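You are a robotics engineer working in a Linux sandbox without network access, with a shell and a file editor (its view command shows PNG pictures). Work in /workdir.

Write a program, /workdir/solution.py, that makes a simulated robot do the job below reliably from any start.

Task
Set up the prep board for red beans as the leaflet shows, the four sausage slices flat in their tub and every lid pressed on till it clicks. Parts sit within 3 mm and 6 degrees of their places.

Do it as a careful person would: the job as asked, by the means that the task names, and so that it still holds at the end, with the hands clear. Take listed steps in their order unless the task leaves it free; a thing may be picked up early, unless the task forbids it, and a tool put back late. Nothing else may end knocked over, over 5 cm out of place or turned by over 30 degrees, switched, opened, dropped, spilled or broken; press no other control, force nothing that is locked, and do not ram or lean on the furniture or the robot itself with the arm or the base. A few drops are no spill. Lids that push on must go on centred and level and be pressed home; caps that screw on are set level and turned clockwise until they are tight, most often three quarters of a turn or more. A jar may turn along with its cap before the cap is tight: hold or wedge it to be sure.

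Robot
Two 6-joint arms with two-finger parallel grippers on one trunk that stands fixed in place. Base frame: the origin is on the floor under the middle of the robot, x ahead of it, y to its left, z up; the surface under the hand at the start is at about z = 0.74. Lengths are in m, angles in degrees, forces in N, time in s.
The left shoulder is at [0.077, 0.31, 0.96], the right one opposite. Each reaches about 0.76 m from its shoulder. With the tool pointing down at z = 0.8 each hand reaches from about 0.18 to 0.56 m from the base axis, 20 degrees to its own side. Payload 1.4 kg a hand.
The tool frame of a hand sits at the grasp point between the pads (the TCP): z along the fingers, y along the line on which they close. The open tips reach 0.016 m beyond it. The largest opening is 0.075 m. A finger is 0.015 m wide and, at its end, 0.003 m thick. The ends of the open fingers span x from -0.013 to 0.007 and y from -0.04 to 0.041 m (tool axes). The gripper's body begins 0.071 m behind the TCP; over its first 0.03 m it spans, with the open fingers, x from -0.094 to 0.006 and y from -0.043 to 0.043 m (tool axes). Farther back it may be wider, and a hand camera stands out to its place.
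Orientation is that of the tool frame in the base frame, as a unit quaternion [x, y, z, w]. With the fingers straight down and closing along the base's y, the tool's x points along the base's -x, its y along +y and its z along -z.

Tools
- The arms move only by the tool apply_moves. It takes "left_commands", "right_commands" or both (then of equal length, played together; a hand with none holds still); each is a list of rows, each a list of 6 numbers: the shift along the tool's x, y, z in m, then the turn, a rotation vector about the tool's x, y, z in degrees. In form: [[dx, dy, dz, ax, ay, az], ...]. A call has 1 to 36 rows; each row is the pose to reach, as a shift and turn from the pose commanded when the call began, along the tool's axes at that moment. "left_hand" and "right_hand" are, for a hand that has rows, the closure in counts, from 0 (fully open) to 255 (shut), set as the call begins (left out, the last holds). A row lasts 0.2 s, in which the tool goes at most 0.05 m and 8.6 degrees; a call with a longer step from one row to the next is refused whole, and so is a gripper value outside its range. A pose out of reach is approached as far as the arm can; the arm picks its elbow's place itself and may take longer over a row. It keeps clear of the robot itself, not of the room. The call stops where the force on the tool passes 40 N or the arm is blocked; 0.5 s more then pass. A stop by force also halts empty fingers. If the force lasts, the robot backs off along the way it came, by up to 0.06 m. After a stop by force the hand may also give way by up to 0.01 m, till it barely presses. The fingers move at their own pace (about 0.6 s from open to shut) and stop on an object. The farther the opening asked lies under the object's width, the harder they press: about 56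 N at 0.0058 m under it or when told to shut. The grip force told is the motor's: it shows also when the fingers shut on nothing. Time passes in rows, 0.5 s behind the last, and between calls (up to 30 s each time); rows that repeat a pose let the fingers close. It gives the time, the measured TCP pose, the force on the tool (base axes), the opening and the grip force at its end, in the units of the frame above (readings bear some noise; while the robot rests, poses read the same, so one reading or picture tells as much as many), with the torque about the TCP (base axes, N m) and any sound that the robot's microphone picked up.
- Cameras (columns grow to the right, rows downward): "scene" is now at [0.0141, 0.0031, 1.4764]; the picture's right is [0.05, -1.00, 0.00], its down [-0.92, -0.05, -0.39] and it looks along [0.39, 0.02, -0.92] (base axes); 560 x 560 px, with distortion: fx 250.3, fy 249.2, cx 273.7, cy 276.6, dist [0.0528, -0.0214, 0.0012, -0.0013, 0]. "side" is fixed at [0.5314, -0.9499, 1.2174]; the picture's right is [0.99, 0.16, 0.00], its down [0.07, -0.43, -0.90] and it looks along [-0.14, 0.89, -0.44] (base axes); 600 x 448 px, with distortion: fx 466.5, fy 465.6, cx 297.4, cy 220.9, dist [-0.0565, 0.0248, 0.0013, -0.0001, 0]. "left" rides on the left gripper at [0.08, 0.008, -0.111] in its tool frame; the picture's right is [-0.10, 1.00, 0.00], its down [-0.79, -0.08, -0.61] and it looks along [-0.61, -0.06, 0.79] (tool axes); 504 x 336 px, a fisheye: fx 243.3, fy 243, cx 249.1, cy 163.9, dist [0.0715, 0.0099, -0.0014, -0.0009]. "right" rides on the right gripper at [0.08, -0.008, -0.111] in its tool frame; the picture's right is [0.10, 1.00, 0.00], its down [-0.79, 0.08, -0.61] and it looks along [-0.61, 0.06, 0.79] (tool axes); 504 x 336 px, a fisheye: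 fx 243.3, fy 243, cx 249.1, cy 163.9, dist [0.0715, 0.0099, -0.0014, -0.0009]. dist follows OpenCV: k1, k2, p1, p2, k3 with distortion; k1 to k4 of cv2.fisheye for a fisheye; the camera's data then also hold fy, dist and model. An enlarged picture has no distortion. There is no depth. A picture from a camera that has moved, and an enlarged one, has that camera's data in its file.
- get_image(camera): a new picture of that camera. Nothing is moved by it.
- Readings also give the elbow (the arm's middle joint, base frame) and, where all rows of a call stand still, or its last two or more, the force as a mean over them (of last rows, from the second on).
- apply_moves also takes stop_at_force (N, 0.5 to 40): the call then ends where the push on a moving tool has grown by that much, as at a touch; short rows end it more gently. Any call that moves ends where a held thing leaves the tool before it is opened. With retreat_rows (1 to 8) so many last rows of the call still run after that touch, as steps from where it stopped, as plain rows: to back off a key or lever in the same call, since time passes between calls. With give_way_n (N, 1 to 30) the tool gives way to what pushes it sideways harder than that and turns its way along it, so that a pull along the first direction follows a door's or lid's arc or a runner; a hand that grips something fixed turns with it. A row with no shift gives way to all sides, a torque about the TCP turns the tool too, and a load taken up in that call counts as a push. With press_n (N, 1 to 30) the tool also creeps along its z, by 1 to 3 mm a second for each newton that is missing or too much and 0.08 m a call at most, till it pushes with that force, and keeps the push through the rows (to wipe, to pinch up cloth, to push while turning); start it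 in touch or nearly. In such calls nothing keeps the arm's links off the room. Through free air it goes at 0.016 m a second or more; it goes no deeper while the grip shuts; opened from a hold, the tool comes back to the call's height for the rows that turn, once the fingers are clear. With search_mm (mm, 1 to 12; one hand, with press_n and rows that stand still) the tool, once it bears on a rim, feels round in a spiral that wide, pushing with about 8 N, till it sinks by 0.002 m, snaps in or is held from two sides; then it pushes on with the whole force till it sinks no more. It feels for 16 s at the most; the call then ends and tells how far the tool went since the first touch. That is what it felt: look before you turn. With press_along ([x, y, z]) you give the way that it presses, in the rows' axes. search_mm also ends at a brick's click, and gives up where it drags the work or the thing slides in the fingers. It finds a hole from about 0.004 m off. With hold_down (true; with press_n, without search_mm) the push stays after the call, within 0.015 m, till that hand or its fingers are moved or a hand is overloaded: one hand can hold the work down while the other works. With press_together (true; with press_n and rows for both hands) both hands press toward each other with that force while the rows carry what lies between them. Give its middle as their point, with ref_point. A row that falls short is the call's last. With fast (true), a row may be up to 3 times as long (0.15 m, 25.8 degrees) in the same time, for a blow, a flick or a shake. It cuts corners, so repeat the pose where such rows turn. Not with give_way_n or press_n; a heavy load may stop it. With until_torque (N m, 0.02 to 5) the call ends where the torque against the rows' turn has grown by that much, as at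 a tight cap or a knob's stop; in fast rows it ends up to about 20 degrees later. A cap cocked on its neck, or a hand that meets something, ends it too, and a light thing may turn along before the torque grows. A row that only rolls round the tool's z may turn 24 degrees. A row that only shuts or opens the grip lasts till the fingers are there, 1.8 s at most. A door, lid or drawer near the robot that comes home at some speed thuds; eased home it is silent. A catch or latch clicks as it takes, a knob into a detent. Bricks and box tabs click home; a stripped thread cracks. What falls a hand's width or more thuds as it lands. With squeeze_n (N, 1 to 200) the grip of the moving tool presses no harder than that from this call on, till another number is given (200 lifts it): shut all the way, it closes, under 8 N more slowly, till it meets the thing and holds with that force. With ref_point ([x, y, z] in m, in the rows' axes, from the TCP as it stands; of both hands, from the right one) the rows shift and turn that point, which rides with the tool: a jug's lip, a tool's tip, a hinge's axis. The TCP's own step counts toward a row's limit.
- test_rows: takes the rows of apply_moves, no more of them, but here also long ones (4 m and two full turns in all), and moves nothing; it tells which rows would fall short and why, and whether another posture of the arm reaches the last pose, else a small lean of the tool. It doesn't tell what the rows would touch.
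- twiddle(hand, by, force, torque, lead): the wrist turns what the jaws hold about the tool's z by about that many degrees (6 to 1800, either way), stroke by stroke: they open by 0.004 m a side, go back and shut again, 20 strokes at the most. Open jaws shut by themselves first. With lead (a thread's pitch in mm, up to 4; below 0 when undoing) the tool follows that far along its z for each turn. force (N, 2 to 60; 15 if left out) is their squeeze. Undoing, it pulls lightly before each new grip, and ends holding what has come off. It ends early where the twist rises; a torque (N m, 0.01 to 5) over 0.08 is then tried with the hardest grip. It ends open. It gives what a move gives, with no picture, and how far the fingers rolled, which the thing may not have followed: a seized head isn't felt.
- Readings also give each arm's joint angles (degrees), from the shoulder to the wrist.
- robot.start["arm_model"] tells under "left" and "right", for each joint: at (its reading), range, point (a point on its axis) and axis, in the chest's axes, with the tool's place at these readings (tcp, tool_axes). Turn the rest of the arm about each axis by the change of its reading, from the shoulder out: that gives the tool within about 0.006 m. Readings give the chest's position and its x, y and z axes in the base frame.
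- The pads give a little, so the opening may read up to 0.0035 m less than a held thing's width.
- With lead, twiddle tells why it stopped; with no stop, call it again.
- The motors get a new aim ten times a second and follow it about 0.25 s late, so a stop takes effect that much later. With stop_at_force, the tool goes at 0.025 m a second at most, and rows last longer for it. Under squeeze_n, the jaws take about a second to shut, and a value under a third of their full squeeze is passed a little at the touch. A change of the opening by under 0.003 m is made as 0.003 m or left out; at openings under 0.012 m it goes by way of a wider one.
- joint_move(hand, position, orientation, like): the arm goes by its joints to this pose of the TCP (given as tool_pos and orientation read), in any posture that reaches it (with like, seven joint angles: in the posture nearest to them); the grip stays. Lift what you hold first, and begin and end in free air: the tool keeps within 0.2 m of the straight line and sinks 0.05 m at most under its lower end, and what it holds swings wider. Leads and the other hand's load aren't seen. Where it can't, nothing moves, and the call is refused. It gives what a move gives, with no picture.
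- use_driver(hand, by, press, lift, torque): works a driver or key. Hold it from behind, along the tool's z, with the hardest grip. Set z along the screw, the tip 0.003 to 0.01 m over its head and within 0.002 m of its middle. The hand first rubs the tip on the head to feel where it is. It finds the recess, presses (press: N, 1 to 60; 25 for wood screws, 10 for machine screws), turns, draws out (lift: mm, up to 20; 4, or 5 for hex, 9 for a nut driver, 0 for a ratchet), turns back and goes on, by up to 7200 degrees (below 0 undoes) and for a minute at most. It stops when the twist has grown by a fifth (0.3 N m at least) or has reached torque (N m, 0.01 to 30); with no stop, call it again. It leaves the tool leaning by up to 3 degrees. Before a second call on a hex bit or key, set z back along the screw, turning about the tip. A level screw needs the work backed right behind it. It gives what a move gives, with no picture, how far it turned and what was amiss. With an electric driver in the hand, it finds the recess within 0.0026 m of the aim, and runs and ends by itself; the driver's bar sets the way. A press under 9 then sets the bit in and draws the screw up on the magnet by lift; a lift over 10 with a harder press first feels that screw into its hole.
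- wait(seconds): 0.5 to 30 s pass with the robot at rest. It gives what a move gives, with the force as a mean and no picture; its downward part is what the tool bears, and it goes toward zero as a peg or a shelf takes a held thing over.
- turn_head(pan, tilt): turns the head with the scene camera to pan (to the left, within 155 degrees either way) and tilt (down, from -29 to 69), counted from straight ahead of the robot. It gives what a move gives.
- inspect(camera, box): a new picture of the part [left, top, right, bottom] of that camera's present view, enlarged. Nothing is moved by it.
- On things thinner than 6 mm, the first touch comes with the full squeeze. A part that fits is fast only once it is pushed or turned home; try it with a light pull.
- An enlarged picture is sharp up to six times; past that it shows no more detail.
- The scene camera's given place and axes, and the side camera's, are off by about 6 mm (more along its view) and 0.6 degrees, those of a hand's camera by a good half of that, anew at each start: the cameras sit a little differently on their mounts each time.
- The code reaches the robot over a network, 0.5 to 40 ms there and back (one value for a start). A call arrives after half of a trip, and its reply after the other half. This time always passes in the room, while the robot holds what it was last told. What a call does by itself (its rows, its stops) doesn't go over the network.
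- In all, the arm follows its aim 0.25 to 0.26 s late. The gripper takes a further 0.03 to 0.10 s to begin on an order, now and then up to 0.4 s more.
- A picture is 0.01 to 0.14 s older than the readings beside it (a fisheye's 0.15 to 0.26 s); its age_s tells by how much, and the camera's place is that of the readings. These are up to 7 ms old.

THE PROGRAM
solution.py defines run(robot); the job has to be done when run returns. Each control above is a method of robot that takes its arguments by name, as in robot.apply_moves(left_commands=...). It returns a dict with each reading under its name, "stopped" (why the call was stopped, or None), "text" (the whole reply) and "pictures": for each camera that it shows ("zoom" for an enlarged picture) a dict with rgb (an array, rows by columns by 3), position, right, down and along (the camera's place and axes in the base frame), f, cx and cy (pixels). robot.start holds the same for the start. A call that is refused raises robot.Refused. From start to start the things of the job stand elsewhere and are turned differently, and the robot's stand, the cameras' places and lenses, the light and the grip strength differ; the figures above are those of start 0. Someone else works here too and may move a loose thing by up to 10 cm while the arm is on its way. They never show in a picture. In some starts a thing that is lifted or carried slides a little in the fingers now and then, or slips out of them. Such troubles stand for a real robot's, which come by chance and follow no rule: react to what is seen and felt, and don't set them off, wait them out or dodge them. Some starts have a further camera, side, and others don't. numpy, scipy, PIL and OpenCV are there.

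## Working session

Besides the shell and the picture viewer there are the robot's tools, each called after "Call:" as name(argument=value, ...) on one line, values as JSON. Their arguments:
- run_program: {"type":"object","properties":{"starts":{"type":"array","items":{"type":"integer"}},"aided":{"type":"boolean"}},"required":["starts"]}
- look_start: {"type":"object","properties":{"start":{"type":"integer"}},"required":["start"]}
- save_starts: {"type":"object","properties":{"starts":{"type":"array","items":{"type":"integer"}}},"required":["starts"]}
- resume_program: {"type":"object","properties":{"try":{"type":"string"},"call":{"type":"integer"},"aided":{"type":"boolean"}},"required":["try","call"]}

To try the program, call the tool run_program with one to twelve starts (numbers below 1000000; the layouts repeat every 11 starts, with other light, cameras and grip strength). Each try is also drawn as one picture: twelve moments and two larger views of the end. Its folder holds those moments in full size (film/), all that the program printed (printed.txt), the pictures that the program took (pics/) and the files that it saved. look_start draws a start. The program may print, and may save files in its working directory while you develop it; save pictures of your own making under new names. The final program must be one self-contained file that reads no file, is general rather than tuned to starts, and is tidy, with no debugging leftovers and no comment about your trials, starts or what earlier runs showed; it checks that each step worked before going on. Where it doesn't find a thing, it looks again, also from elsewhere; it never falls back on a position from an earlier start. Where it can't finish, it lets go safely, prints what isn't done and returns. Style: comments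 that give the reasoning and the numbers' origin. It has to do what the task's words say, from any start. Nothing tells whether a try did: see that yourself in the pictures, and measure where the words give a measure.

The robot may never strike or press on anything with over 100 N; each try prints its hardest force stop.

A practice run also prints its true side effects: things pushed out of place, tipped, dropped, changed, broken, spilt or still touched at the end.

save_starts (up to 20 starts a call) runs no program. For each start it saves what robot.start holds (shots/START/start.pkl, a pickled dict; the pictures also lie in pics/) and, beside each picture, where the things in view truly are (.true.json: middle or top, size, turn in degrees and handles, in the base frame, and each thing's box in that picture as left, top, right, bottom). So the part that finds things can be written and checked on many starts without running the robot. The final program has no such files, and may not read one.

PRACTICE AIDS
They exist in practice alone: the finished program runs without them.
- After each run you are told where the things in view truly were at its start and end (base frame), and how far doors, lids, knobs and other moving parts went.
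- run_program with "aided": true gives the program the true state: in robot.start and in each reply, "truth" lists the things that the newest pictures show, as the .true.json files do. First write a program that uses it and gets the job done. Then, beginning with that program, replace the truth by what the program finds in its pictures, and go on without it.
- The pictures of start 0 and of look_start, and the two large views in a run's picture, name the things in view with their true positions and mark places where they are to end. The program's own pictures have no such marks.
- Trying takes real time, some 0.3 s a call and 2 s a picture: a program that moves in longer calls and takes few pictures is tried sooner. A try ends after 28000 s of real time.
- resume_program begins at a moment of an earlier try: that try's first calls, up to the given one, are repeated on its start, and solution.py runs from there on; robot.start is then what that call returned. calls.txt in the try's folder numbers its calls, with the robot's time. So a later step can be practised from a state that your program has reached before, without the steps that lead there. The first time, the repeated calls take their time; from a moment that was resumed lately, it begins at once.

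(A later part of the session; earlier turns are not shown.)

```bash
cd /workdir; cat src/s6_hand.py
```

```text
# ---------------------------------------------------------------------------
# Driving an arm
# ---------------------------------------------------------------------------

# Steps per row of 0.2 s; apply_moves allows 0.05 m and 8.6 degrees.
BRISK, GENTLE, CREEP = 0.035, 0.01, 0.003
ROW_TURN = 7 * DEG
# Joints that turn fast trail unevenly, so that the hand dips by centimetres. Near the
# table they keep to a pace at which it dips by 5 mm at most: heights, and turns per row.
JOINT_PACE = (0.92, 1.05), (2.5 * DEG, 7 * DEG)
MOST_ROWS = 36


class Trouble(Exception):
    """A step has not gone as planned."""


class Hand:
    """One arm with its gripper and camera. All poses given to it are true ones."""

    def __init__(self, robot, side):
        self.robot, self.side = robot, side
        self.calibration = Calibration(side)
        self.mount, self.mount_doubt = camera_mount(side), spread(0.003, 0.35 * DEG)
        self.held, self.in_hand, self.suspected = None, None, None
        self.held_width, self.clicks = 0.0, 0
        self.read(robot.start)
        self.command = self.reading

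    def read(self, reply):
        side = self.side
        self.reply = reply
        self.reading = Pose(reply[f'{side}_tool_pos'], Rotation.from_quat(reply[f'{side}_orientation']).as_matrix())
        self.opening = reply[f'{side}_width']
        self.force = np.array(reply.get(f'{side}_mean force', reply[f'{side}_contact_force']))
        self.clicks += any(word in str(reply.get('heard')) for word in ('snap', 'click'))

    @property
    def pose(self):
        return self.calibration.true_pose(self.reading)

    @property
    def load(self):
        """Points on what the hand holds, in the tool frame."""
        if not self.held:
            return np.zeros((0, 3))
        return Part(self.held.kind, self.held.colour, self.in_hand).hull()

    @property
    def business_end(self):
        """The held part's foot, or else the fingertips, in the tool frame."""
        return self.in_hand.p if self.held else np.array([0, 0, TIP])

    def command_for(self, pose, push=(0, 0, 0)):
        """The command that brings the tool to a pose, where it pushes with the force push.

        The joints yield, the wrist's above all, so that a deeper aim alone would also push
        sideways. Each joint is aimed off by just what it will yield to that force."""
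        q = self.calibration.confine(self.calibration.joints_for(pose))
        frames = arm_frames(self.side, q)
        tip = frames[-1].world(self.business_end)
        levers = np.array([np.cross(frame.R[:, axis], tip - frame.p) for frame, axis in zip(frames, JOINT_AXES)])
        return arm_frames(self.side, self.calibration.confine(q + levers @ push / JOINT_STIFFNESS))[-1]

    def send(self, commands, opening=None, pace=BRISK, rest=2, lag=math.inf, **options):
        """Goes through commanded poses in straight lines, at most pace a row, and stays for rest rows.

        With stop_at_force it returns whether it touched something. Any other stop is
        trouble, and so is ending over lag short of the command."""
        poses = [self.command]
        for end in commands:
            start = poses[-1]
            step = start.step_to(end)
            bend = np.abs(solve_arm(self.side, end) - solve_arm(self.side, start))[1:4].max()
            count = math.ceil(max(norm(step[:3]) / pace, norm(step[3:]) / ROW_TURN, 1e-9,
                                  bend / np.interp(min(start.p[2], end.p[2]), *JOINT_PACE)))
            poses += [start.toward(end, (i + 1) / count) for i in range(count)]
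        poses = poses[1:] + poses[-1:] * rest
        if opening is not None:
            options[f'{self.side}_hand'] = int(round(255 * (1 - opening / FULL_OPENING)))
        for first in range(0, len(poses), MOST_ROWS):
            batch = poses[first:first + MOST_ROWS]
            steps = [self.command.inverse() @ pose for pose in batch]
            rows = [[*step.p, *np.degrees(rotvec(step.R))] for step in steps]
            self.read(self.robot.apply_moves(**{f'{self.side}_commands': rows}, **options))
            reason = self.reply['stopped']
            if reason:
                # The reply tells where a stop has left the robot's command.
                way = [a.toward(b, share) for a, b in zip([self.command] + batch, batch)
                       for share in np.linspace(0, 1, 21)]
                self.command = self.reading if 'the measured one' in reason else min(way, key=self.distance)
                if 'as much as was asked' in reason:
                    return True
                raise self.stall(reason.split(';')[0])
            self.command = batch[-1]
            if self.distance(self.command) > lag:
                # A row out of reach is the call's last, and the reply doesn't tell which it was.
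                self.command = self.reading
                raise self.stall('falls short')
        return False

    def stall(self, what):
        """The trouble of a stop. Near the end of the elbow's or the wrist's range, that is cut shorter."""
        q, (low, high) = solve_arm(self.side, self.reading), self.calibration.ranges()
        spare = min(q[2] - low[2], high[3] - q[3])
        if spare < 8 * DEG:
            self.calibration.caution = min(self.calibration.caution + max(0.0, spare) + 4 * DEG, 12 * DEG)
        return Trouble(f'the {self.side} hand {what}')

    def distance(self, command):
        return norm(command.step_to(self.reading) * (1, 1, 1, 0.1, 0.1, 0.1))

    def follow(self, poses, pace=BRISK, **options):
        return self.send([self.command_for(pose) for pose in poses], pace=pace, lag=0.022, **options)

    def realign(self):
        """Corrects the command on record, in free air; returns whether it was wrong.

        Stops may leave the robot's command shifted and turned from it, and the next long
        move would go astray. Weight and friction alone make up to 6 mm and 1.3 degrees."""
        step = self.command.step_to(self.reading)
        wrong = norm(step[:3]) > 0.009 or norm(step[3:]) > 1.5 * DEG
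        if wrong:
            self.command = self.reading
        return wrong

    def arrive(self, route, opening):
        """Follows a route through free air, and waits till the camera can take a sharp picture."""
        self.realign()
        # A picture is up to 0.26 s old, so the soft wrist has to be at rest well before it.
        self.follow(route, rest=5, opening=opening)
        if self.realign():
            self.follow(route[-1:], rest=5)

    def settle(self, pose, tolerance, pace=GENTLE, **options):
        """Goes to a pose close by, or till it meets something; returns how far above the pose it ends.

        Friction and weight hold the arm a little off its command. Rows count from that
        command, so shifting it on record leads all later ones on. An ever smaller part
        of the miss will do; with all of it, the sticking joints would hunt."""
        miss = pose.world(self.business_end) - self.pose.world(self.business_end)
        for share in (0.6, 0.5, 0.3, 0.3, 0):
            touched = self.follow([pose], pace, **options)
            before, miss = miss, pose.world(self.business_end) - self.pose.world(self.business_end)
            if touched:
                # Friction alone can feel like a touch, but then the hand gets farther next time.
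                if norm(miss) < 0.0045 or norm(miss - before) < 0.002:
                    break
            elif norm(miss * (1, 1, 0.5)) < tolerance:
                break
            else:
                self.command = self.command.shifted(-share * np.clip(miss, -0.005, 0.005))
        return -miss[2]

    def lower(self, pose, force):
        """Lowers the held part till it stands; returns how far above pose that is."""
        return self.settle(pose.shifted(-0.0015 * UP), math.inf, CREEP, stop_at_force=force) - 0.0015

    def press(self, touch, most):
        """Pushes straight down ever harder from the pose touch, till a click is heard or the force is most."""
        free, clicks = self.force, self.clicks
        push, felt, way = np.zeros(3), np.zeros(3), [self.command_for(touch)]
        for _ in range(14):
            push -= np.r_[np.clip(-0.5 * felt[:2], -2, 2), min(5.0, most + 1 - felt[2])]
            way.append(self.command_for(touch, push))
            self.send(way[-1:], pace=0.005, rest=3)
            felt = self.force - free
            slid = norm(self.pose.world(self.business_end) - touch.world(self.business_end)) > 0.018
            if slid or self.clicks > clicks or max(felt[2], self.force[2] - 3) > most:
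                break
        self.send(way[::-1])

    def stroke(self, poses, force):
        """Rests the fingertips on something with this force and draws it along through the poses."""
        self.send([self.command_for(poses[0], -force * UP)], pace=CREEP)
        self.send([self.command_for(pose, -force * UP) for pose in poses[1:]], pace=0.004)
        self.send([self.command_for(poses[-1].shifted(UP * 0.005))], pace=0.005)

    def carrying(self, stance, spot):
        """The tool pose at which the held part rests on a spot as the stance has it, however it has slid."""
        axes = stance.tool(spot).R @ self.in_hand.R
        axes = swing(axes[:, 2], rot_z(stance.heading) @ stance.hold.axis) @ axes
        return self.held.posed(spot, axes) @ self.in_hand.inverse()

    def grip(self, opening, rows=4, **options):
        """Moves the fingers and waits till they stand still, since they may begin late."""
        self.send([], opening, rest=rows, **options)
        for _ in range(4):
            before = self.opening
            if abs(before - opening) < 0.003:
                return
            self.send([])
            if abs(self.opening - before) < 0.0008:
                return

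    def close_on(self, part, width):
        """Shuts the fingers on a part; returns whether they hold something of about this width."""
        # A slice dents from about 7 N on, and the first touch passes the squeeze that is asked for.
        with contextlib.suppress(Trouble):
            # Pushed over from one finger to the other, a part may seem to leave them.
            self.grip(0, 7, squeeze_n=2 if part.kind == 'slice' else 15)
        if self.reply['stopped']:
            self.grip(0, 7)
        # The pads centre it and square it up.
        pose = self.pose.inverse() @ part.pose
        axis = pose.R[:, 2]
        square = unit(axis * ((0, 1, 0) if abs(axis[1]) > 0.7 else (1, 0, 1)))
        self.in_hand = Pose((pose.p + axis * part.height / 2) * (1, 0, 1) - square * part.height / 2,
                            swing(axis, square) @ pose.R)
        self.held_width = self.opening
        if width - (0.012 if part.kind == 'slice' and width > part.height else 0.005) < self.opening < width + 0.005:
            self.held = part
        return self.held is part

    def has_lost_hold(self):
        return abs(self.opening - self.held_width) > 0.008

    def picture(self, point=None, half=140):
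        """The whole picture, or an enlarged one of half pixels round a point."""
        if point is None:
            picture = self.robot.get_image(camera=self.side)['pictures'][self.side]
        else:
            lens = View(self.robot.start['pictures'][self.side], self.pose @ self.mount)
            middle = np.clip(lens.project(point), half, lens.size - half)
            box = [int(v) for v in np.r_[middle - half, middle + half]]
            picture = self.robot.inspect(camera=self.side, box=box)['pictures']['zoom']
        return View(picture)

    def see_fingers(self, view):
        """Refines the camera's place on the hand from the open fingers in a view."""
        view.pose = self.mount
        reach = 0.004 + 20 * math.sqrt(self.mount_doubt[0, 0])
        fit = Fit(view, {Fingers(self.opening): FIXED}, [], self.mount_doubt, reach)
        if fit.overall > 0.6:
            self.mount, self.mount_doubt = view.pose, fit.doubt[view] + spread(0.0002, 0)
        return fit.overall > 0.6

    def place_view(self, view, scene, point, boldness):
        """Fits the view's camera and the things in it to each other, and learns from that.

        Returns the fit, or None if the things aren't there as expected, or would put
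        the camera over boldness standard deviations from where it should be."""
        view.pose, doubt = self.calibration.expect(self.reading, self.mount)
        tool = view.pose @ self.mount.inverse()
        hide_gripper(view, tool, self.opening, 0.012 + 4 * math.sqrt(self.mount_doubt[0, 0]))
        if self.held:
            self.held.pose = tool @ self.in_hand
            view.hide(self.held.hull(0.002), 0)
        # So near, the hand's own shadow and the insides of things upset the expected contrasts.
        view.leniency = 0.4
        scene.anchor()
        others = [thing for thing in scene.things if thing is not self.held]
        things = [thing for thing in others if thing.kind != 'leaflet']
        before = [thing.pose for thing in things]
        # The angle by which the outlines may be off, for the camera's doubt and 3 mm of the things'.
        shift_doubt = np.trace(doubt[:3, :3]) + 0.003 ** 2
        blur = math.sqrt(np.trace(doubt[3:, 3:]) + shift_doubt / norm(point - view.pose.p) ** 2)
        fit = Fit(view, {thing: thing.doubt for thing in things}, others, doubt, min(2 * blur, 12 * DEG))
        shift = self.calibration.expected.step_to(view.pose)
        plausible = shift @ np.linalg.solve(doubt, shift) < boldness ** 2
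        good = fit.overall > 0.45 and fit.points_on_edge >= 25 and plausible
        for thing, pose in zip(things, before):
            # From over 0.3 m off, the head has seen it better.
            if not good or fit.support[thing] < 0.4 or fit.seen[thing] < 0.2 or norm(pose.p - view.pose.p) > 0.3:
                thing.pose = pose
        if not good:
            return None
        self.calibration.learn(self.reading, self.mount, view.pose, fit.doubt[view])
        return fit

    def see_held(self, view, scene):
        """Finds how the held part sits in the fingers; returns how much of its outline agrees.

        That is known to 2 mm, or else the part has slid. Edges behind it can
        feign a slide, so one is only suspected till a second view shows the same."""
        part, tool = self.held, view.pose @ self.mount.inverse()
        view.usable[:] = 1
        hide_gripper(view, tool, self.opening, 0.012)
        axes = np.kron(np.eye(2), tool.R)

        def attempt(slide, turn, reach):
            # The flat pads keep it centred and square; it can slide, and turn about their line.
            part.pose = tool @ self.in_hand
            doubt = spread((slide, min(slide, 0.001), slide), (0.4 * DEG, turn, 0.4 * DEG))
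            fit = Fit(view, {part: axes @ doubt @ axes.T}, scene.things, FIXED, reach)
            return fit.support[part], tool.inverse() @ part.pose

        support, in_hand = attempt(0.0018, 0.8 * DEG, 0)
        earlier, self.suspected = self.suspected, None
        if support < 0.7:
            slid = max(attempt(0.004, 5 * DEG, 2 * DEG), attempt(0.008, 12 * DEG, 5 * DEG), key=lambda pair: pair[0])
            if slid[0] > max(0.55, support + 0.15):
                if earlier and (np.abs(earlier.step_to(slid[1])) < np.repeat((0.002, 3 * DEG), 3)).all():
                    support, in_hand = slid
                else:
                    self.suspected = slid[1]
        if support > 0.35 and not self.suspected:
            self.in_hand = in_hand
        part.pose = tool @ self.in_hand
        return support
```

```bash
cd /workdir; cat dev/hooks.py; cat dev/mk.sh; cat dev/rng.sh; ls runs/040_start68; grep -n -i -A3 "fill_in" runs/040_start68/printed.txt | head -60; head -c 1500 runs/046_start20006/calls.txt
```

```text
import pickle,time as _time
np.set_printoptions(precision=4,suppress=True,linewidth=200)
MM=np.array([1e3,1e3,1e3,1/DEG,1/DEG,1/DEG])
LOG=open('log.txt','w'); REC=[]; N=[0]; VIEWS=[]
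_print=print
def log(*a): _print(f'[{N[0]}]',*a,file=LOG,flush=True)
def r1(v,k=1): return np.round(np.asarray(v,float),k).tolist()
class Spy:
    def __init__(s,robot): s._r=robot; s.start=robot.start; s.Refused=robot.Refused
    def __getattr__(s,n):
        f=getattr(s._r,n)
        def g(**k):
            r=f(**k); N[0]+=1
            if 'truth' in r and r['truth']: TRUTH[:]=r['truth']; track(r['truth'])
            if r.get('heard') and n!='apply_moves': log('HEARD',n,r['heard'])
            return r
        return g
TRUTH=[]; KNOWN=[]; JOB=[None]
def track(T):
    # logs true moves of things that no hand holds
    for t in T:
        c=np.array(t['centre']); same=[k for k in KNOWN if k['name']==t['name']]
        k=min(same,key=lambda k:norm(np.array(k['centre'])-c)) if same else None
        if k is None or norm(np.array(k['centre'])-c)>.003 or abs((k.get('tilt') or 0)-(t.get('tilt') or 0))>8:
            j=JOB[0]; held=j and j.out and j.out.held
            if held and norm(j.out.pose.p-c)<.05:
                continue
            if N[0]>12: log('   TRUE new place',t['name'],t['centre'],'tilt',t.get('tilt'),'nearest old',k and k['centre'])
            if k is not None and t['name'] not in('tub lid','thick sausage slice'): KNOWN.remove(k)
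            KNOWN.append(t)
def save(view,things,others,name,scale=1.5):
    im=cv2.resize(view.rgb,None,fx=scale,fy=scale,interpolation=cv2.INTER_CUBIC)[...,::-1].copy()
    tr=Trace(view,things,others); f,c,v=tr.measure(2.0)
    for u,ff,cc,vv in zip(tr.pixels,f,c,v):
        if vv: cv2.circle(im,tuple((((u+.5)*scale-.5)*8).astype(int)),8,(255,255,0) if cc>.2 and abs(ff)<1.2 else (255,0,255),-1,shift=3)
    cv2.putText(im,name,(5,20),0,.7,(0,0,255),2); cv2.imwrite(name+'.jpg',im)
def wrapm(cls,name,after=None,before=None):
    f=getattr(cls,name)
    def g(self,*a,**k):
        if before: before(self,*a,**k)
        r=f(self,*a,**k)
        if after: after(self,r,*a,**k)
        return r
    setattr(cls,name,g)
def _send(h,r,commands,opening=None,*a,**k):
    rp=h.reply; extra=[l for l in rp['text'].split('\n') if l.split(':')[0].strip() not in rp and 'truth' not in l[:12] and not l.startswith(('head','stopped'))]
    log(f"  {h.side[0]} send n={len(commands)} t={rp['time']} {k or ''} op={opening} z={h.pose.p[2]:.4f} err={r1((commands[-1] if commands else h.command).step_to(h.reading)*MM)} F={r1(h.force)} w={h.opening} g={rp[h.side+'_grip_force']}",'TOUCH' if r else '',*[e[:200] for e in extra],*[f'{k}={rp[k]}' for k in rp if 'sound' in k or 'heard' in k])
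    if commands: REC.append((N[0],h.side,commands[-1].p,commands[-1].R,h.reading.p,h.reading.R,h.force,rp[h.side+'_ft_torque'],rp[h.side+'_joint angles'],r))
wrapm(Hand,'send',_send)
def _pv(h,f,view,scene,point,bold):
    log('  view',None if f is None else (round(float(f.overall),2),f.points_on_edge),'corr',r1(h.calibration.expected.step_to(view.pose)*MM),'' if f is None else {str(t):round(float(f.support[t]),2) for t in f.things if f.seen[t]>.4 and (f.support[t]<.5 or norm(t.pose.p-point)<.045)})
    for t in scene.parts:
        if t is not h.held and norm(t.middle-point)<.02: log('   target',t,true_err(t,scene))
    if not h.held: save(view,[t for t in scene.things if t.kind!='leaflet'],scene.things,f'v{N[0]:04d}')
wrapm(Hand,'place_view',_pv)
def _sh0(h,view,scene): h._ih=h.in_hand
def _sh(h,r,view,scene):
    log('  held',h.held,round(float(r),2),'SUSPECT '+str(r1(h._ih.step_to(h.suspected)*MM)) if h.suspected else '','change',r1(h._ih.step_to(h.in_hand)*MM),'lean',round(h.held.pose.lean/DEG,1),'foot',h.held.pose.p,true_err(h.held,scene))
    save(view,[t for t in scene.things if t.kind!='leaflet'],scene.things,f'v{N[0]:04d}')
wrapm(Hand,'see_held',_sh,_sh0)
wrapm(Hand,'see_fingers',lambda h,r,v:log('  fingers',r,r1(camera_mount(h.side).step_to(h.mount)*MM)))
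def desc(st): return f"{st.hold.part} {type(st.hold).__name__} {st.hand.side} tilt {round(st.hold.tilt/DEG)} bite {st.hold.bite*1e3:.0f} rel {round(wrap(st.heading-bearing(st.hand.side,st.spot)[0])/DEG)} at {st.spot} r={bearing(st.hand.side,st.spot)[1]:.3f} cost {st.cost:.1f}"
for _n in ('take','set_down','seat','fill_in','put_on','press_home'):
    if hasattr(Job,_n): wrapm(Job,_n,None,lambda j,st,*a,_n=_n,**k:log(_n.upper(),*a,desc(st) if isinstance(st,Stance) else st))
wrapm(Job,'draw_in',None,lambda j,d,p:log('DRAW_IN',p,p.pose.p,d.hand.side,d.pull))
wrapm(Job,'examine',lambda j,r,p:log('  examined',p,desc(r[0]),'support',round(float(r[1]),2),'lean',round(p.pose.lean/DEG),true_err(p,j.scene)))
wrapm(Hand,'stroke',None,lambda h,p,f:log('  STROKE',f))
wrapm(Job,'seek',None,lambda j,p:log('SEEK',p))
wrapm(Hand,'lower',lambda h,r,*a:log('  lower',h.held,'left',r1(r*1e3)))
wrapm(Scene,'forget',None,lambda sc,p:p.pose and log('FORGET',p,p.pose.p,p in sc.placed))
def _rv(sc,view):
    pickle.dump(dict(n=N[0],png=cv2.imencode('.png',view.rgb)[1],usable=cv2.imencode('.png',view.usable.astype(np.uint8))[1],focal=view.focal,centre=view.centre,pose=(view.pose.p,view.pose.R),parts=[None if p.pose is None else (p.pose.p,p.pose.R,p.doubt) for p in sc.all_parts],placed=[sc.all_parts.index(p) for p in sc.placed],board=(sc.board.pose.p,sc.board.pose.R,sc.board.doubt),leaflet=sc.leaflet and (sc.leaflet.pose.p,sc.leaflet.pose.R),wall=sc.wall,truth=list(KNOWN)),open(f'head{N[0]:04d}.pkl','wb'))
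wrapm(Scene,'review',lambda sc,r,v:r and log('  REVIEW doubts',[str(p) for p in r]),_rv)
def lab(j,p):
    c=true_of(p,j.scene); m=p.label_middles()
    if not c: return ''
    return f"label known={p.label_known} n={len(m)} err={wrap(direction(p.pose.R@m.mean(0))-direction(j.scene.board.pose.R[:,0])+direction(TB[0].R[:,0])-(c[1]['yaw']-90)*DEG)/DEG:.1f}"
wrapm(Job,'find_label',lambda j,r,p:log('FIND_LABEL',p,r,lab(j,p)))
wrapm(Job,'let_go',None,lambda j,st:st.hand.held.kind=='jar' and log('  letting go',lab(j,st.hand.held),'heading',round(st.heading/DEG)))
wrapm(Job,'inspect',lambda j,r,p:log('INSPECTED',p,'none' if p.pose is None else f'{p.middle} lean {p.pose.lean/DEG:.0f} dir {direction(p.pose.R[:,2])/DEG:.0f} {true_err(p,j.scene)}'),lambda j,p:log('INSPECT',p,p.middle,round(p.pose.lean/DEG)))
wrapm(Scene,'make_out',lambda sc,r,v,p,near:(log('  made out',r,p.pose and (round(float(cap_evidence(v,p,sc.things)),2),round(float(rim_contrast(v,p)),2))),p.pose and save(v,[p],sc.things,f'm{N[0]:04d}')))
def print(*a): log('PRINT',*a)
for _n in ('survey','first_survey'):
    wrapm(Job,_n,lambda j,r,*a,_n=_n,**k:log(_n.upper(),len(j.scene.parts),'missing',[str(p) for p in j.scene.all_parts if p.pose is None]))
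def dump(j):
    pickle.dump(REC,open('rec.pkl','wb'))

NAMES={('tub','yellow'):'celery tub',('tub','green'):'pepper tub',('tub','white'):'onion tub',('tub','red'):'sausage tub',('jar','orange'):'cajun seasoning jar',('jar','black'):'black pepper jar',('jar','yellow'):'bouillon jar',('jar','brown'):'thyme jar',('slice','meat'):'thick sausage slice'}
TB=[None]
def true_of(part,scene):
    b=[t for t in TRUTH if t['name']=='prep board']
    if b: TB[0]=Pose(np.array(b[0]['centre'])+[0,0,.011],rot_z(b[0]['yaw']*DEG))
    if TB[0] is None: return None
    M=scene.board.pose@TB[0].inverse()
    c=[(M.world(t['centre']),t) for t in TRUTH if t['name']==NAMES.get((part.kind,part.colour),'tub lid' if part.kind=='lid' else '')]
    return min(c,key=lambda a:norm(a[0]-part.middle)) if c else None
def true_err(part,scene):
    c=true_of(part,scene)
    return '' if c is None else f"| est-true {r1((part.middle-c[0])*1e3)} tilt {c[1].get('tilt')}"
def _keep(h,view,scene,point,bold):
    st=dict(n=N[0],png=cv2.imencode('.png',view.rgb)[1],lens={k:getattr(view,k) for k in('focal','centre','model','dist')},side=h.side,point=point,reading=(h.reading.p,h.reading.R),mount=(h.mount.p,h.mount.R),mount_doubt=h.mount_doubt,opening=h.opening,
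      cal=(h.calibration.state.copy(),h.calibration.doubt.copy(),h.calibration.last_view.p,h.calibration.last_view.R),held=scene.all_parts.index(h.held) if h.held else None,in_hand=(h.in_hand.p,h.in_hand.R) if h.held else None,
      parts=[None if p.pose is None else (p.pose.p,p.pose.R,p.doubt) for p in scene.all_parts],board=(scene.board.pose.p,scene.board.pose.R,scene.board.doubt),leaflet=scene.leaflet and (scene.leaflet.pose.p,scene.leaflet.pose.R),wall=scene.wall,truth=list(TRUTH))
    with open('views.pkl','ab') as f: pickle.dump(st,f)
wrapm(Hand,'place_view',None,_keep)

def run(robot):
    j=JOB[0]=Job(Spy(robot))
    try:
        try: j.work()
        except Trouble as t: print('Giving up',t)
        j.withdraw(); j.report()
    except Exception as e:
        import traceback; log(traceback.format_exc()); _print('CRASH',repr(e)[:200])
    finally:
        dump(j); log('END',[str(p) for p in j.scene.all_parts[1:] if not j.scene.is_done(p)])
def _stall(h,what):
    log('  STALL',what,'joints',h.reply[h.side+'_joint angles'],'model',r1(solve_arm(h.side,h.reading)/DEG),'cmd',r1(solve_arm(h.side,h.command)/DEG),'at',h.reading.p,'ranges',r1(np.array(h.calibration.ranges(JOINT_SPARE))/DEG),'state',r1(h.calibration.state[:6]/DEG),h.reply['text'][:100].replace('\n',' ') if h.reply['stopped'] else '')
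wrapm(Hand,'stall',None,_stall)
_pr=plan_route
def plan_route(hand,goal,room):
    r=_pr(hand,goal,room)
    if r: log('  route',len(r),[r1(hand.calibration.joints_for(p)/DEG,0) for p in (r[0],r[len(r)//2],r[-1])])
    return r
wrapm(Hand,'realign',lambda h,r:r and log('  REALIGN',h._st),lambda h:setattr(h,'_st',r1(h.command.step_to(h.reading)*MM)))
def _rd(h,r,reply):
    if reply.get('stopped'): log('  STOPPED',reply['stopped'][25:230])
wrapm(Hand,'read',_rd)
#!/bin/bash
cd /workdir/dev && cat "$@" > ../solution.py
#!/bin/bash
awk -v a=$2 -v b=$3 '{n=substr($1,2)+0} n>=a&&n<=b' /workdir/runs/$1/log.txt | grep -v "${4:-zzzz}" | sed -E 's/err=\[[^]]*\] //; s/ +/ /g; s/.pace.: //; s/.lag.: 0.022,? ?//; s/nearest old.*//; s/ op=None//; s/ t=[0-9.]+//; s/.stop_at_force.: /F/; s/.rest.: /r/' | cut -c1-${5:-170}; echo
calls.txt
film
film.png
head0041.pkl
head0054.pkl
head0067.pkl
head0166.pkl
head0254.pkl
head0388.pkl
head0446.pkl
head0566.pkl
log.txt
m0449.jpg
pics
printed.txt
rec.pkl
solution.py
v0011.jpg
v0014.jpg
v0017.jpg
v0021.jpg
v0024.jpg
v0027.jpg
v0030.jpg
v0043.jpg
v0056.jpg
v0069.jpg
v0071.jpg
v0079.jpg
v0081.jpg
v0089.jpg
v0091.jpg
v0098.jpg
v0100.jpg
v0110.jpg
v0112.jpg
v0121.jpg
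v0123.jpg
v0132.jpg
v0134.jpg
v0143.jpg
v0145.jpg
v0153.jpg
v0155.jpg
v0169.jpg
v0171.jpg
v0179.jpg
v0181.jpg
v0190.jpg
v0192.jpg
v0199.jpg
v0201.jpg
v0209.jpg
v0211.jpg
v0221.jpg
v0223.jpg
v0230.jpg
v0232.jpg
v0241.jpg
v0243.jpg
v0249.jpg
v0256.jpg
v0258.jpg
v0266.jpg
v0268.jpg
v0277.jpg
v0289.jpg
v0291.jpg
v0300.jpg
v0302.jpg
v0304.jpg
v0314.jpg
v0324.jpg
v0326.jpg
v0336.jpg
v0338.jpg
v0348.jpg
v0358.jpg
v0360.jpg
v0367.jpg
v0369.jpg
v0376.jpg
v0390.jpg
v0391.jpg
v0393.jpg
v0395.jpg
v0403.jpg
v0405.jpg
v0412.jpg
v0413.jpg
v0415.jpg
v0416.jpg
v0418.jpg
v0420.jpg
v0428.jpg
v0436.jpg
v0438.jpg
v0440.jpg
v0448.jpg
v0449.jpg
v0451.jpg
v0452.jpg
v0456.jpg
v0457.jpg
v0460.jpg
v0462.jpg
v0469.jpg
v0471.jpg
v0480.jpg
v0481.jpg
v0483.jpg
v0484.jpg
v0486.jpg
v0489.jpg
v0497.jpg
v0505.jpg
v0506.jpg
v0508.jpg
v0510.jpg
v0519.jpg
v0521.jpg
v0530.jpg
v0531.jpg
v0533.jpg
v0534.jpg
v0536.jpg
v0539.jpg
v0541.jpg
v0549.jpg
v0551.jpg
v0560.jpg
v0561.jpg
views.pkl
1 4.2 s apply_moves
2 8.7 s apply_moves
3 9.8 s turn_head
4 10.9 s wait
5 10.9 s get_image
6 10.9 s inspect
7 11.0 s inspect
8 11.0 s inspect
9 22.1 s apply_moves
10 22.1 s inspect
11 22.1 s get_image
12 25.6 s apply_moves
13 25.6 s inspect
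14 25.7 s get_image
15 30.9 s apply_moves
16 30.9 s inspect
17 31.0 s get_image
18 36.4 s apply_moves
19 41.3 s apply_moves
20 41.3 s inspect
21 41.4 s get_image
22 44.8 s apply_moves
23 44.8 s inspect
24 44.9 s get_image
25 50.1 s apply_moves
26 50.1 s inspect
27 50.1 s get_image
28 55.6 s apply_moves
29 62.0 s apply_moves
30 62.0 s inspect
31 65.8 s apply_moves
32 68.7 s apply_moves
33 71.6 s apply_moves
34 74.6 s apply_moves
35 76.5 s apply_moves
36 78.8 s apply_moves
37 85.0 s apply_moves
38 85.0 s get_image
39 85.1 s inspect
40 85.1 s inspect
41 85.2 s inspect
42 94.6 s apply_moves
43 94.6 s inspect
44 98.2 s apply_moves
45 101.1 s apply_moves
46 104.0 s apply_moves
47 107.0 s apply_moves
48 108.9 s apply_moves
49 111.2 s apply_moves
50 117.6 s apply_moves
51 117.6 s get_image
52 117.6 s inspect
53 117.7 s inspect
54 117.7 s inspect
55 136.6 s apply_moves
56 137.3 s apply_moves
57 137.3 s get_image
58 139.9 s apply_moves
59 139.9 s inspect
60 141.2 s apply_moves
61 142.4 s apply_moves
62 144.5 s apply_moves
63 147.6 s apply_moves
64 148.6 s apply_moves
65 150.5 s apply_moves
66 158.2 s apply_moves
67 159.6 s apply_moves
68 159.6 s get_image
69 162.2 s apply_moves
70 162.2 s inspect
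71 163.8 s apply_moves
72 166.1 s apply_moves
73 167.
```

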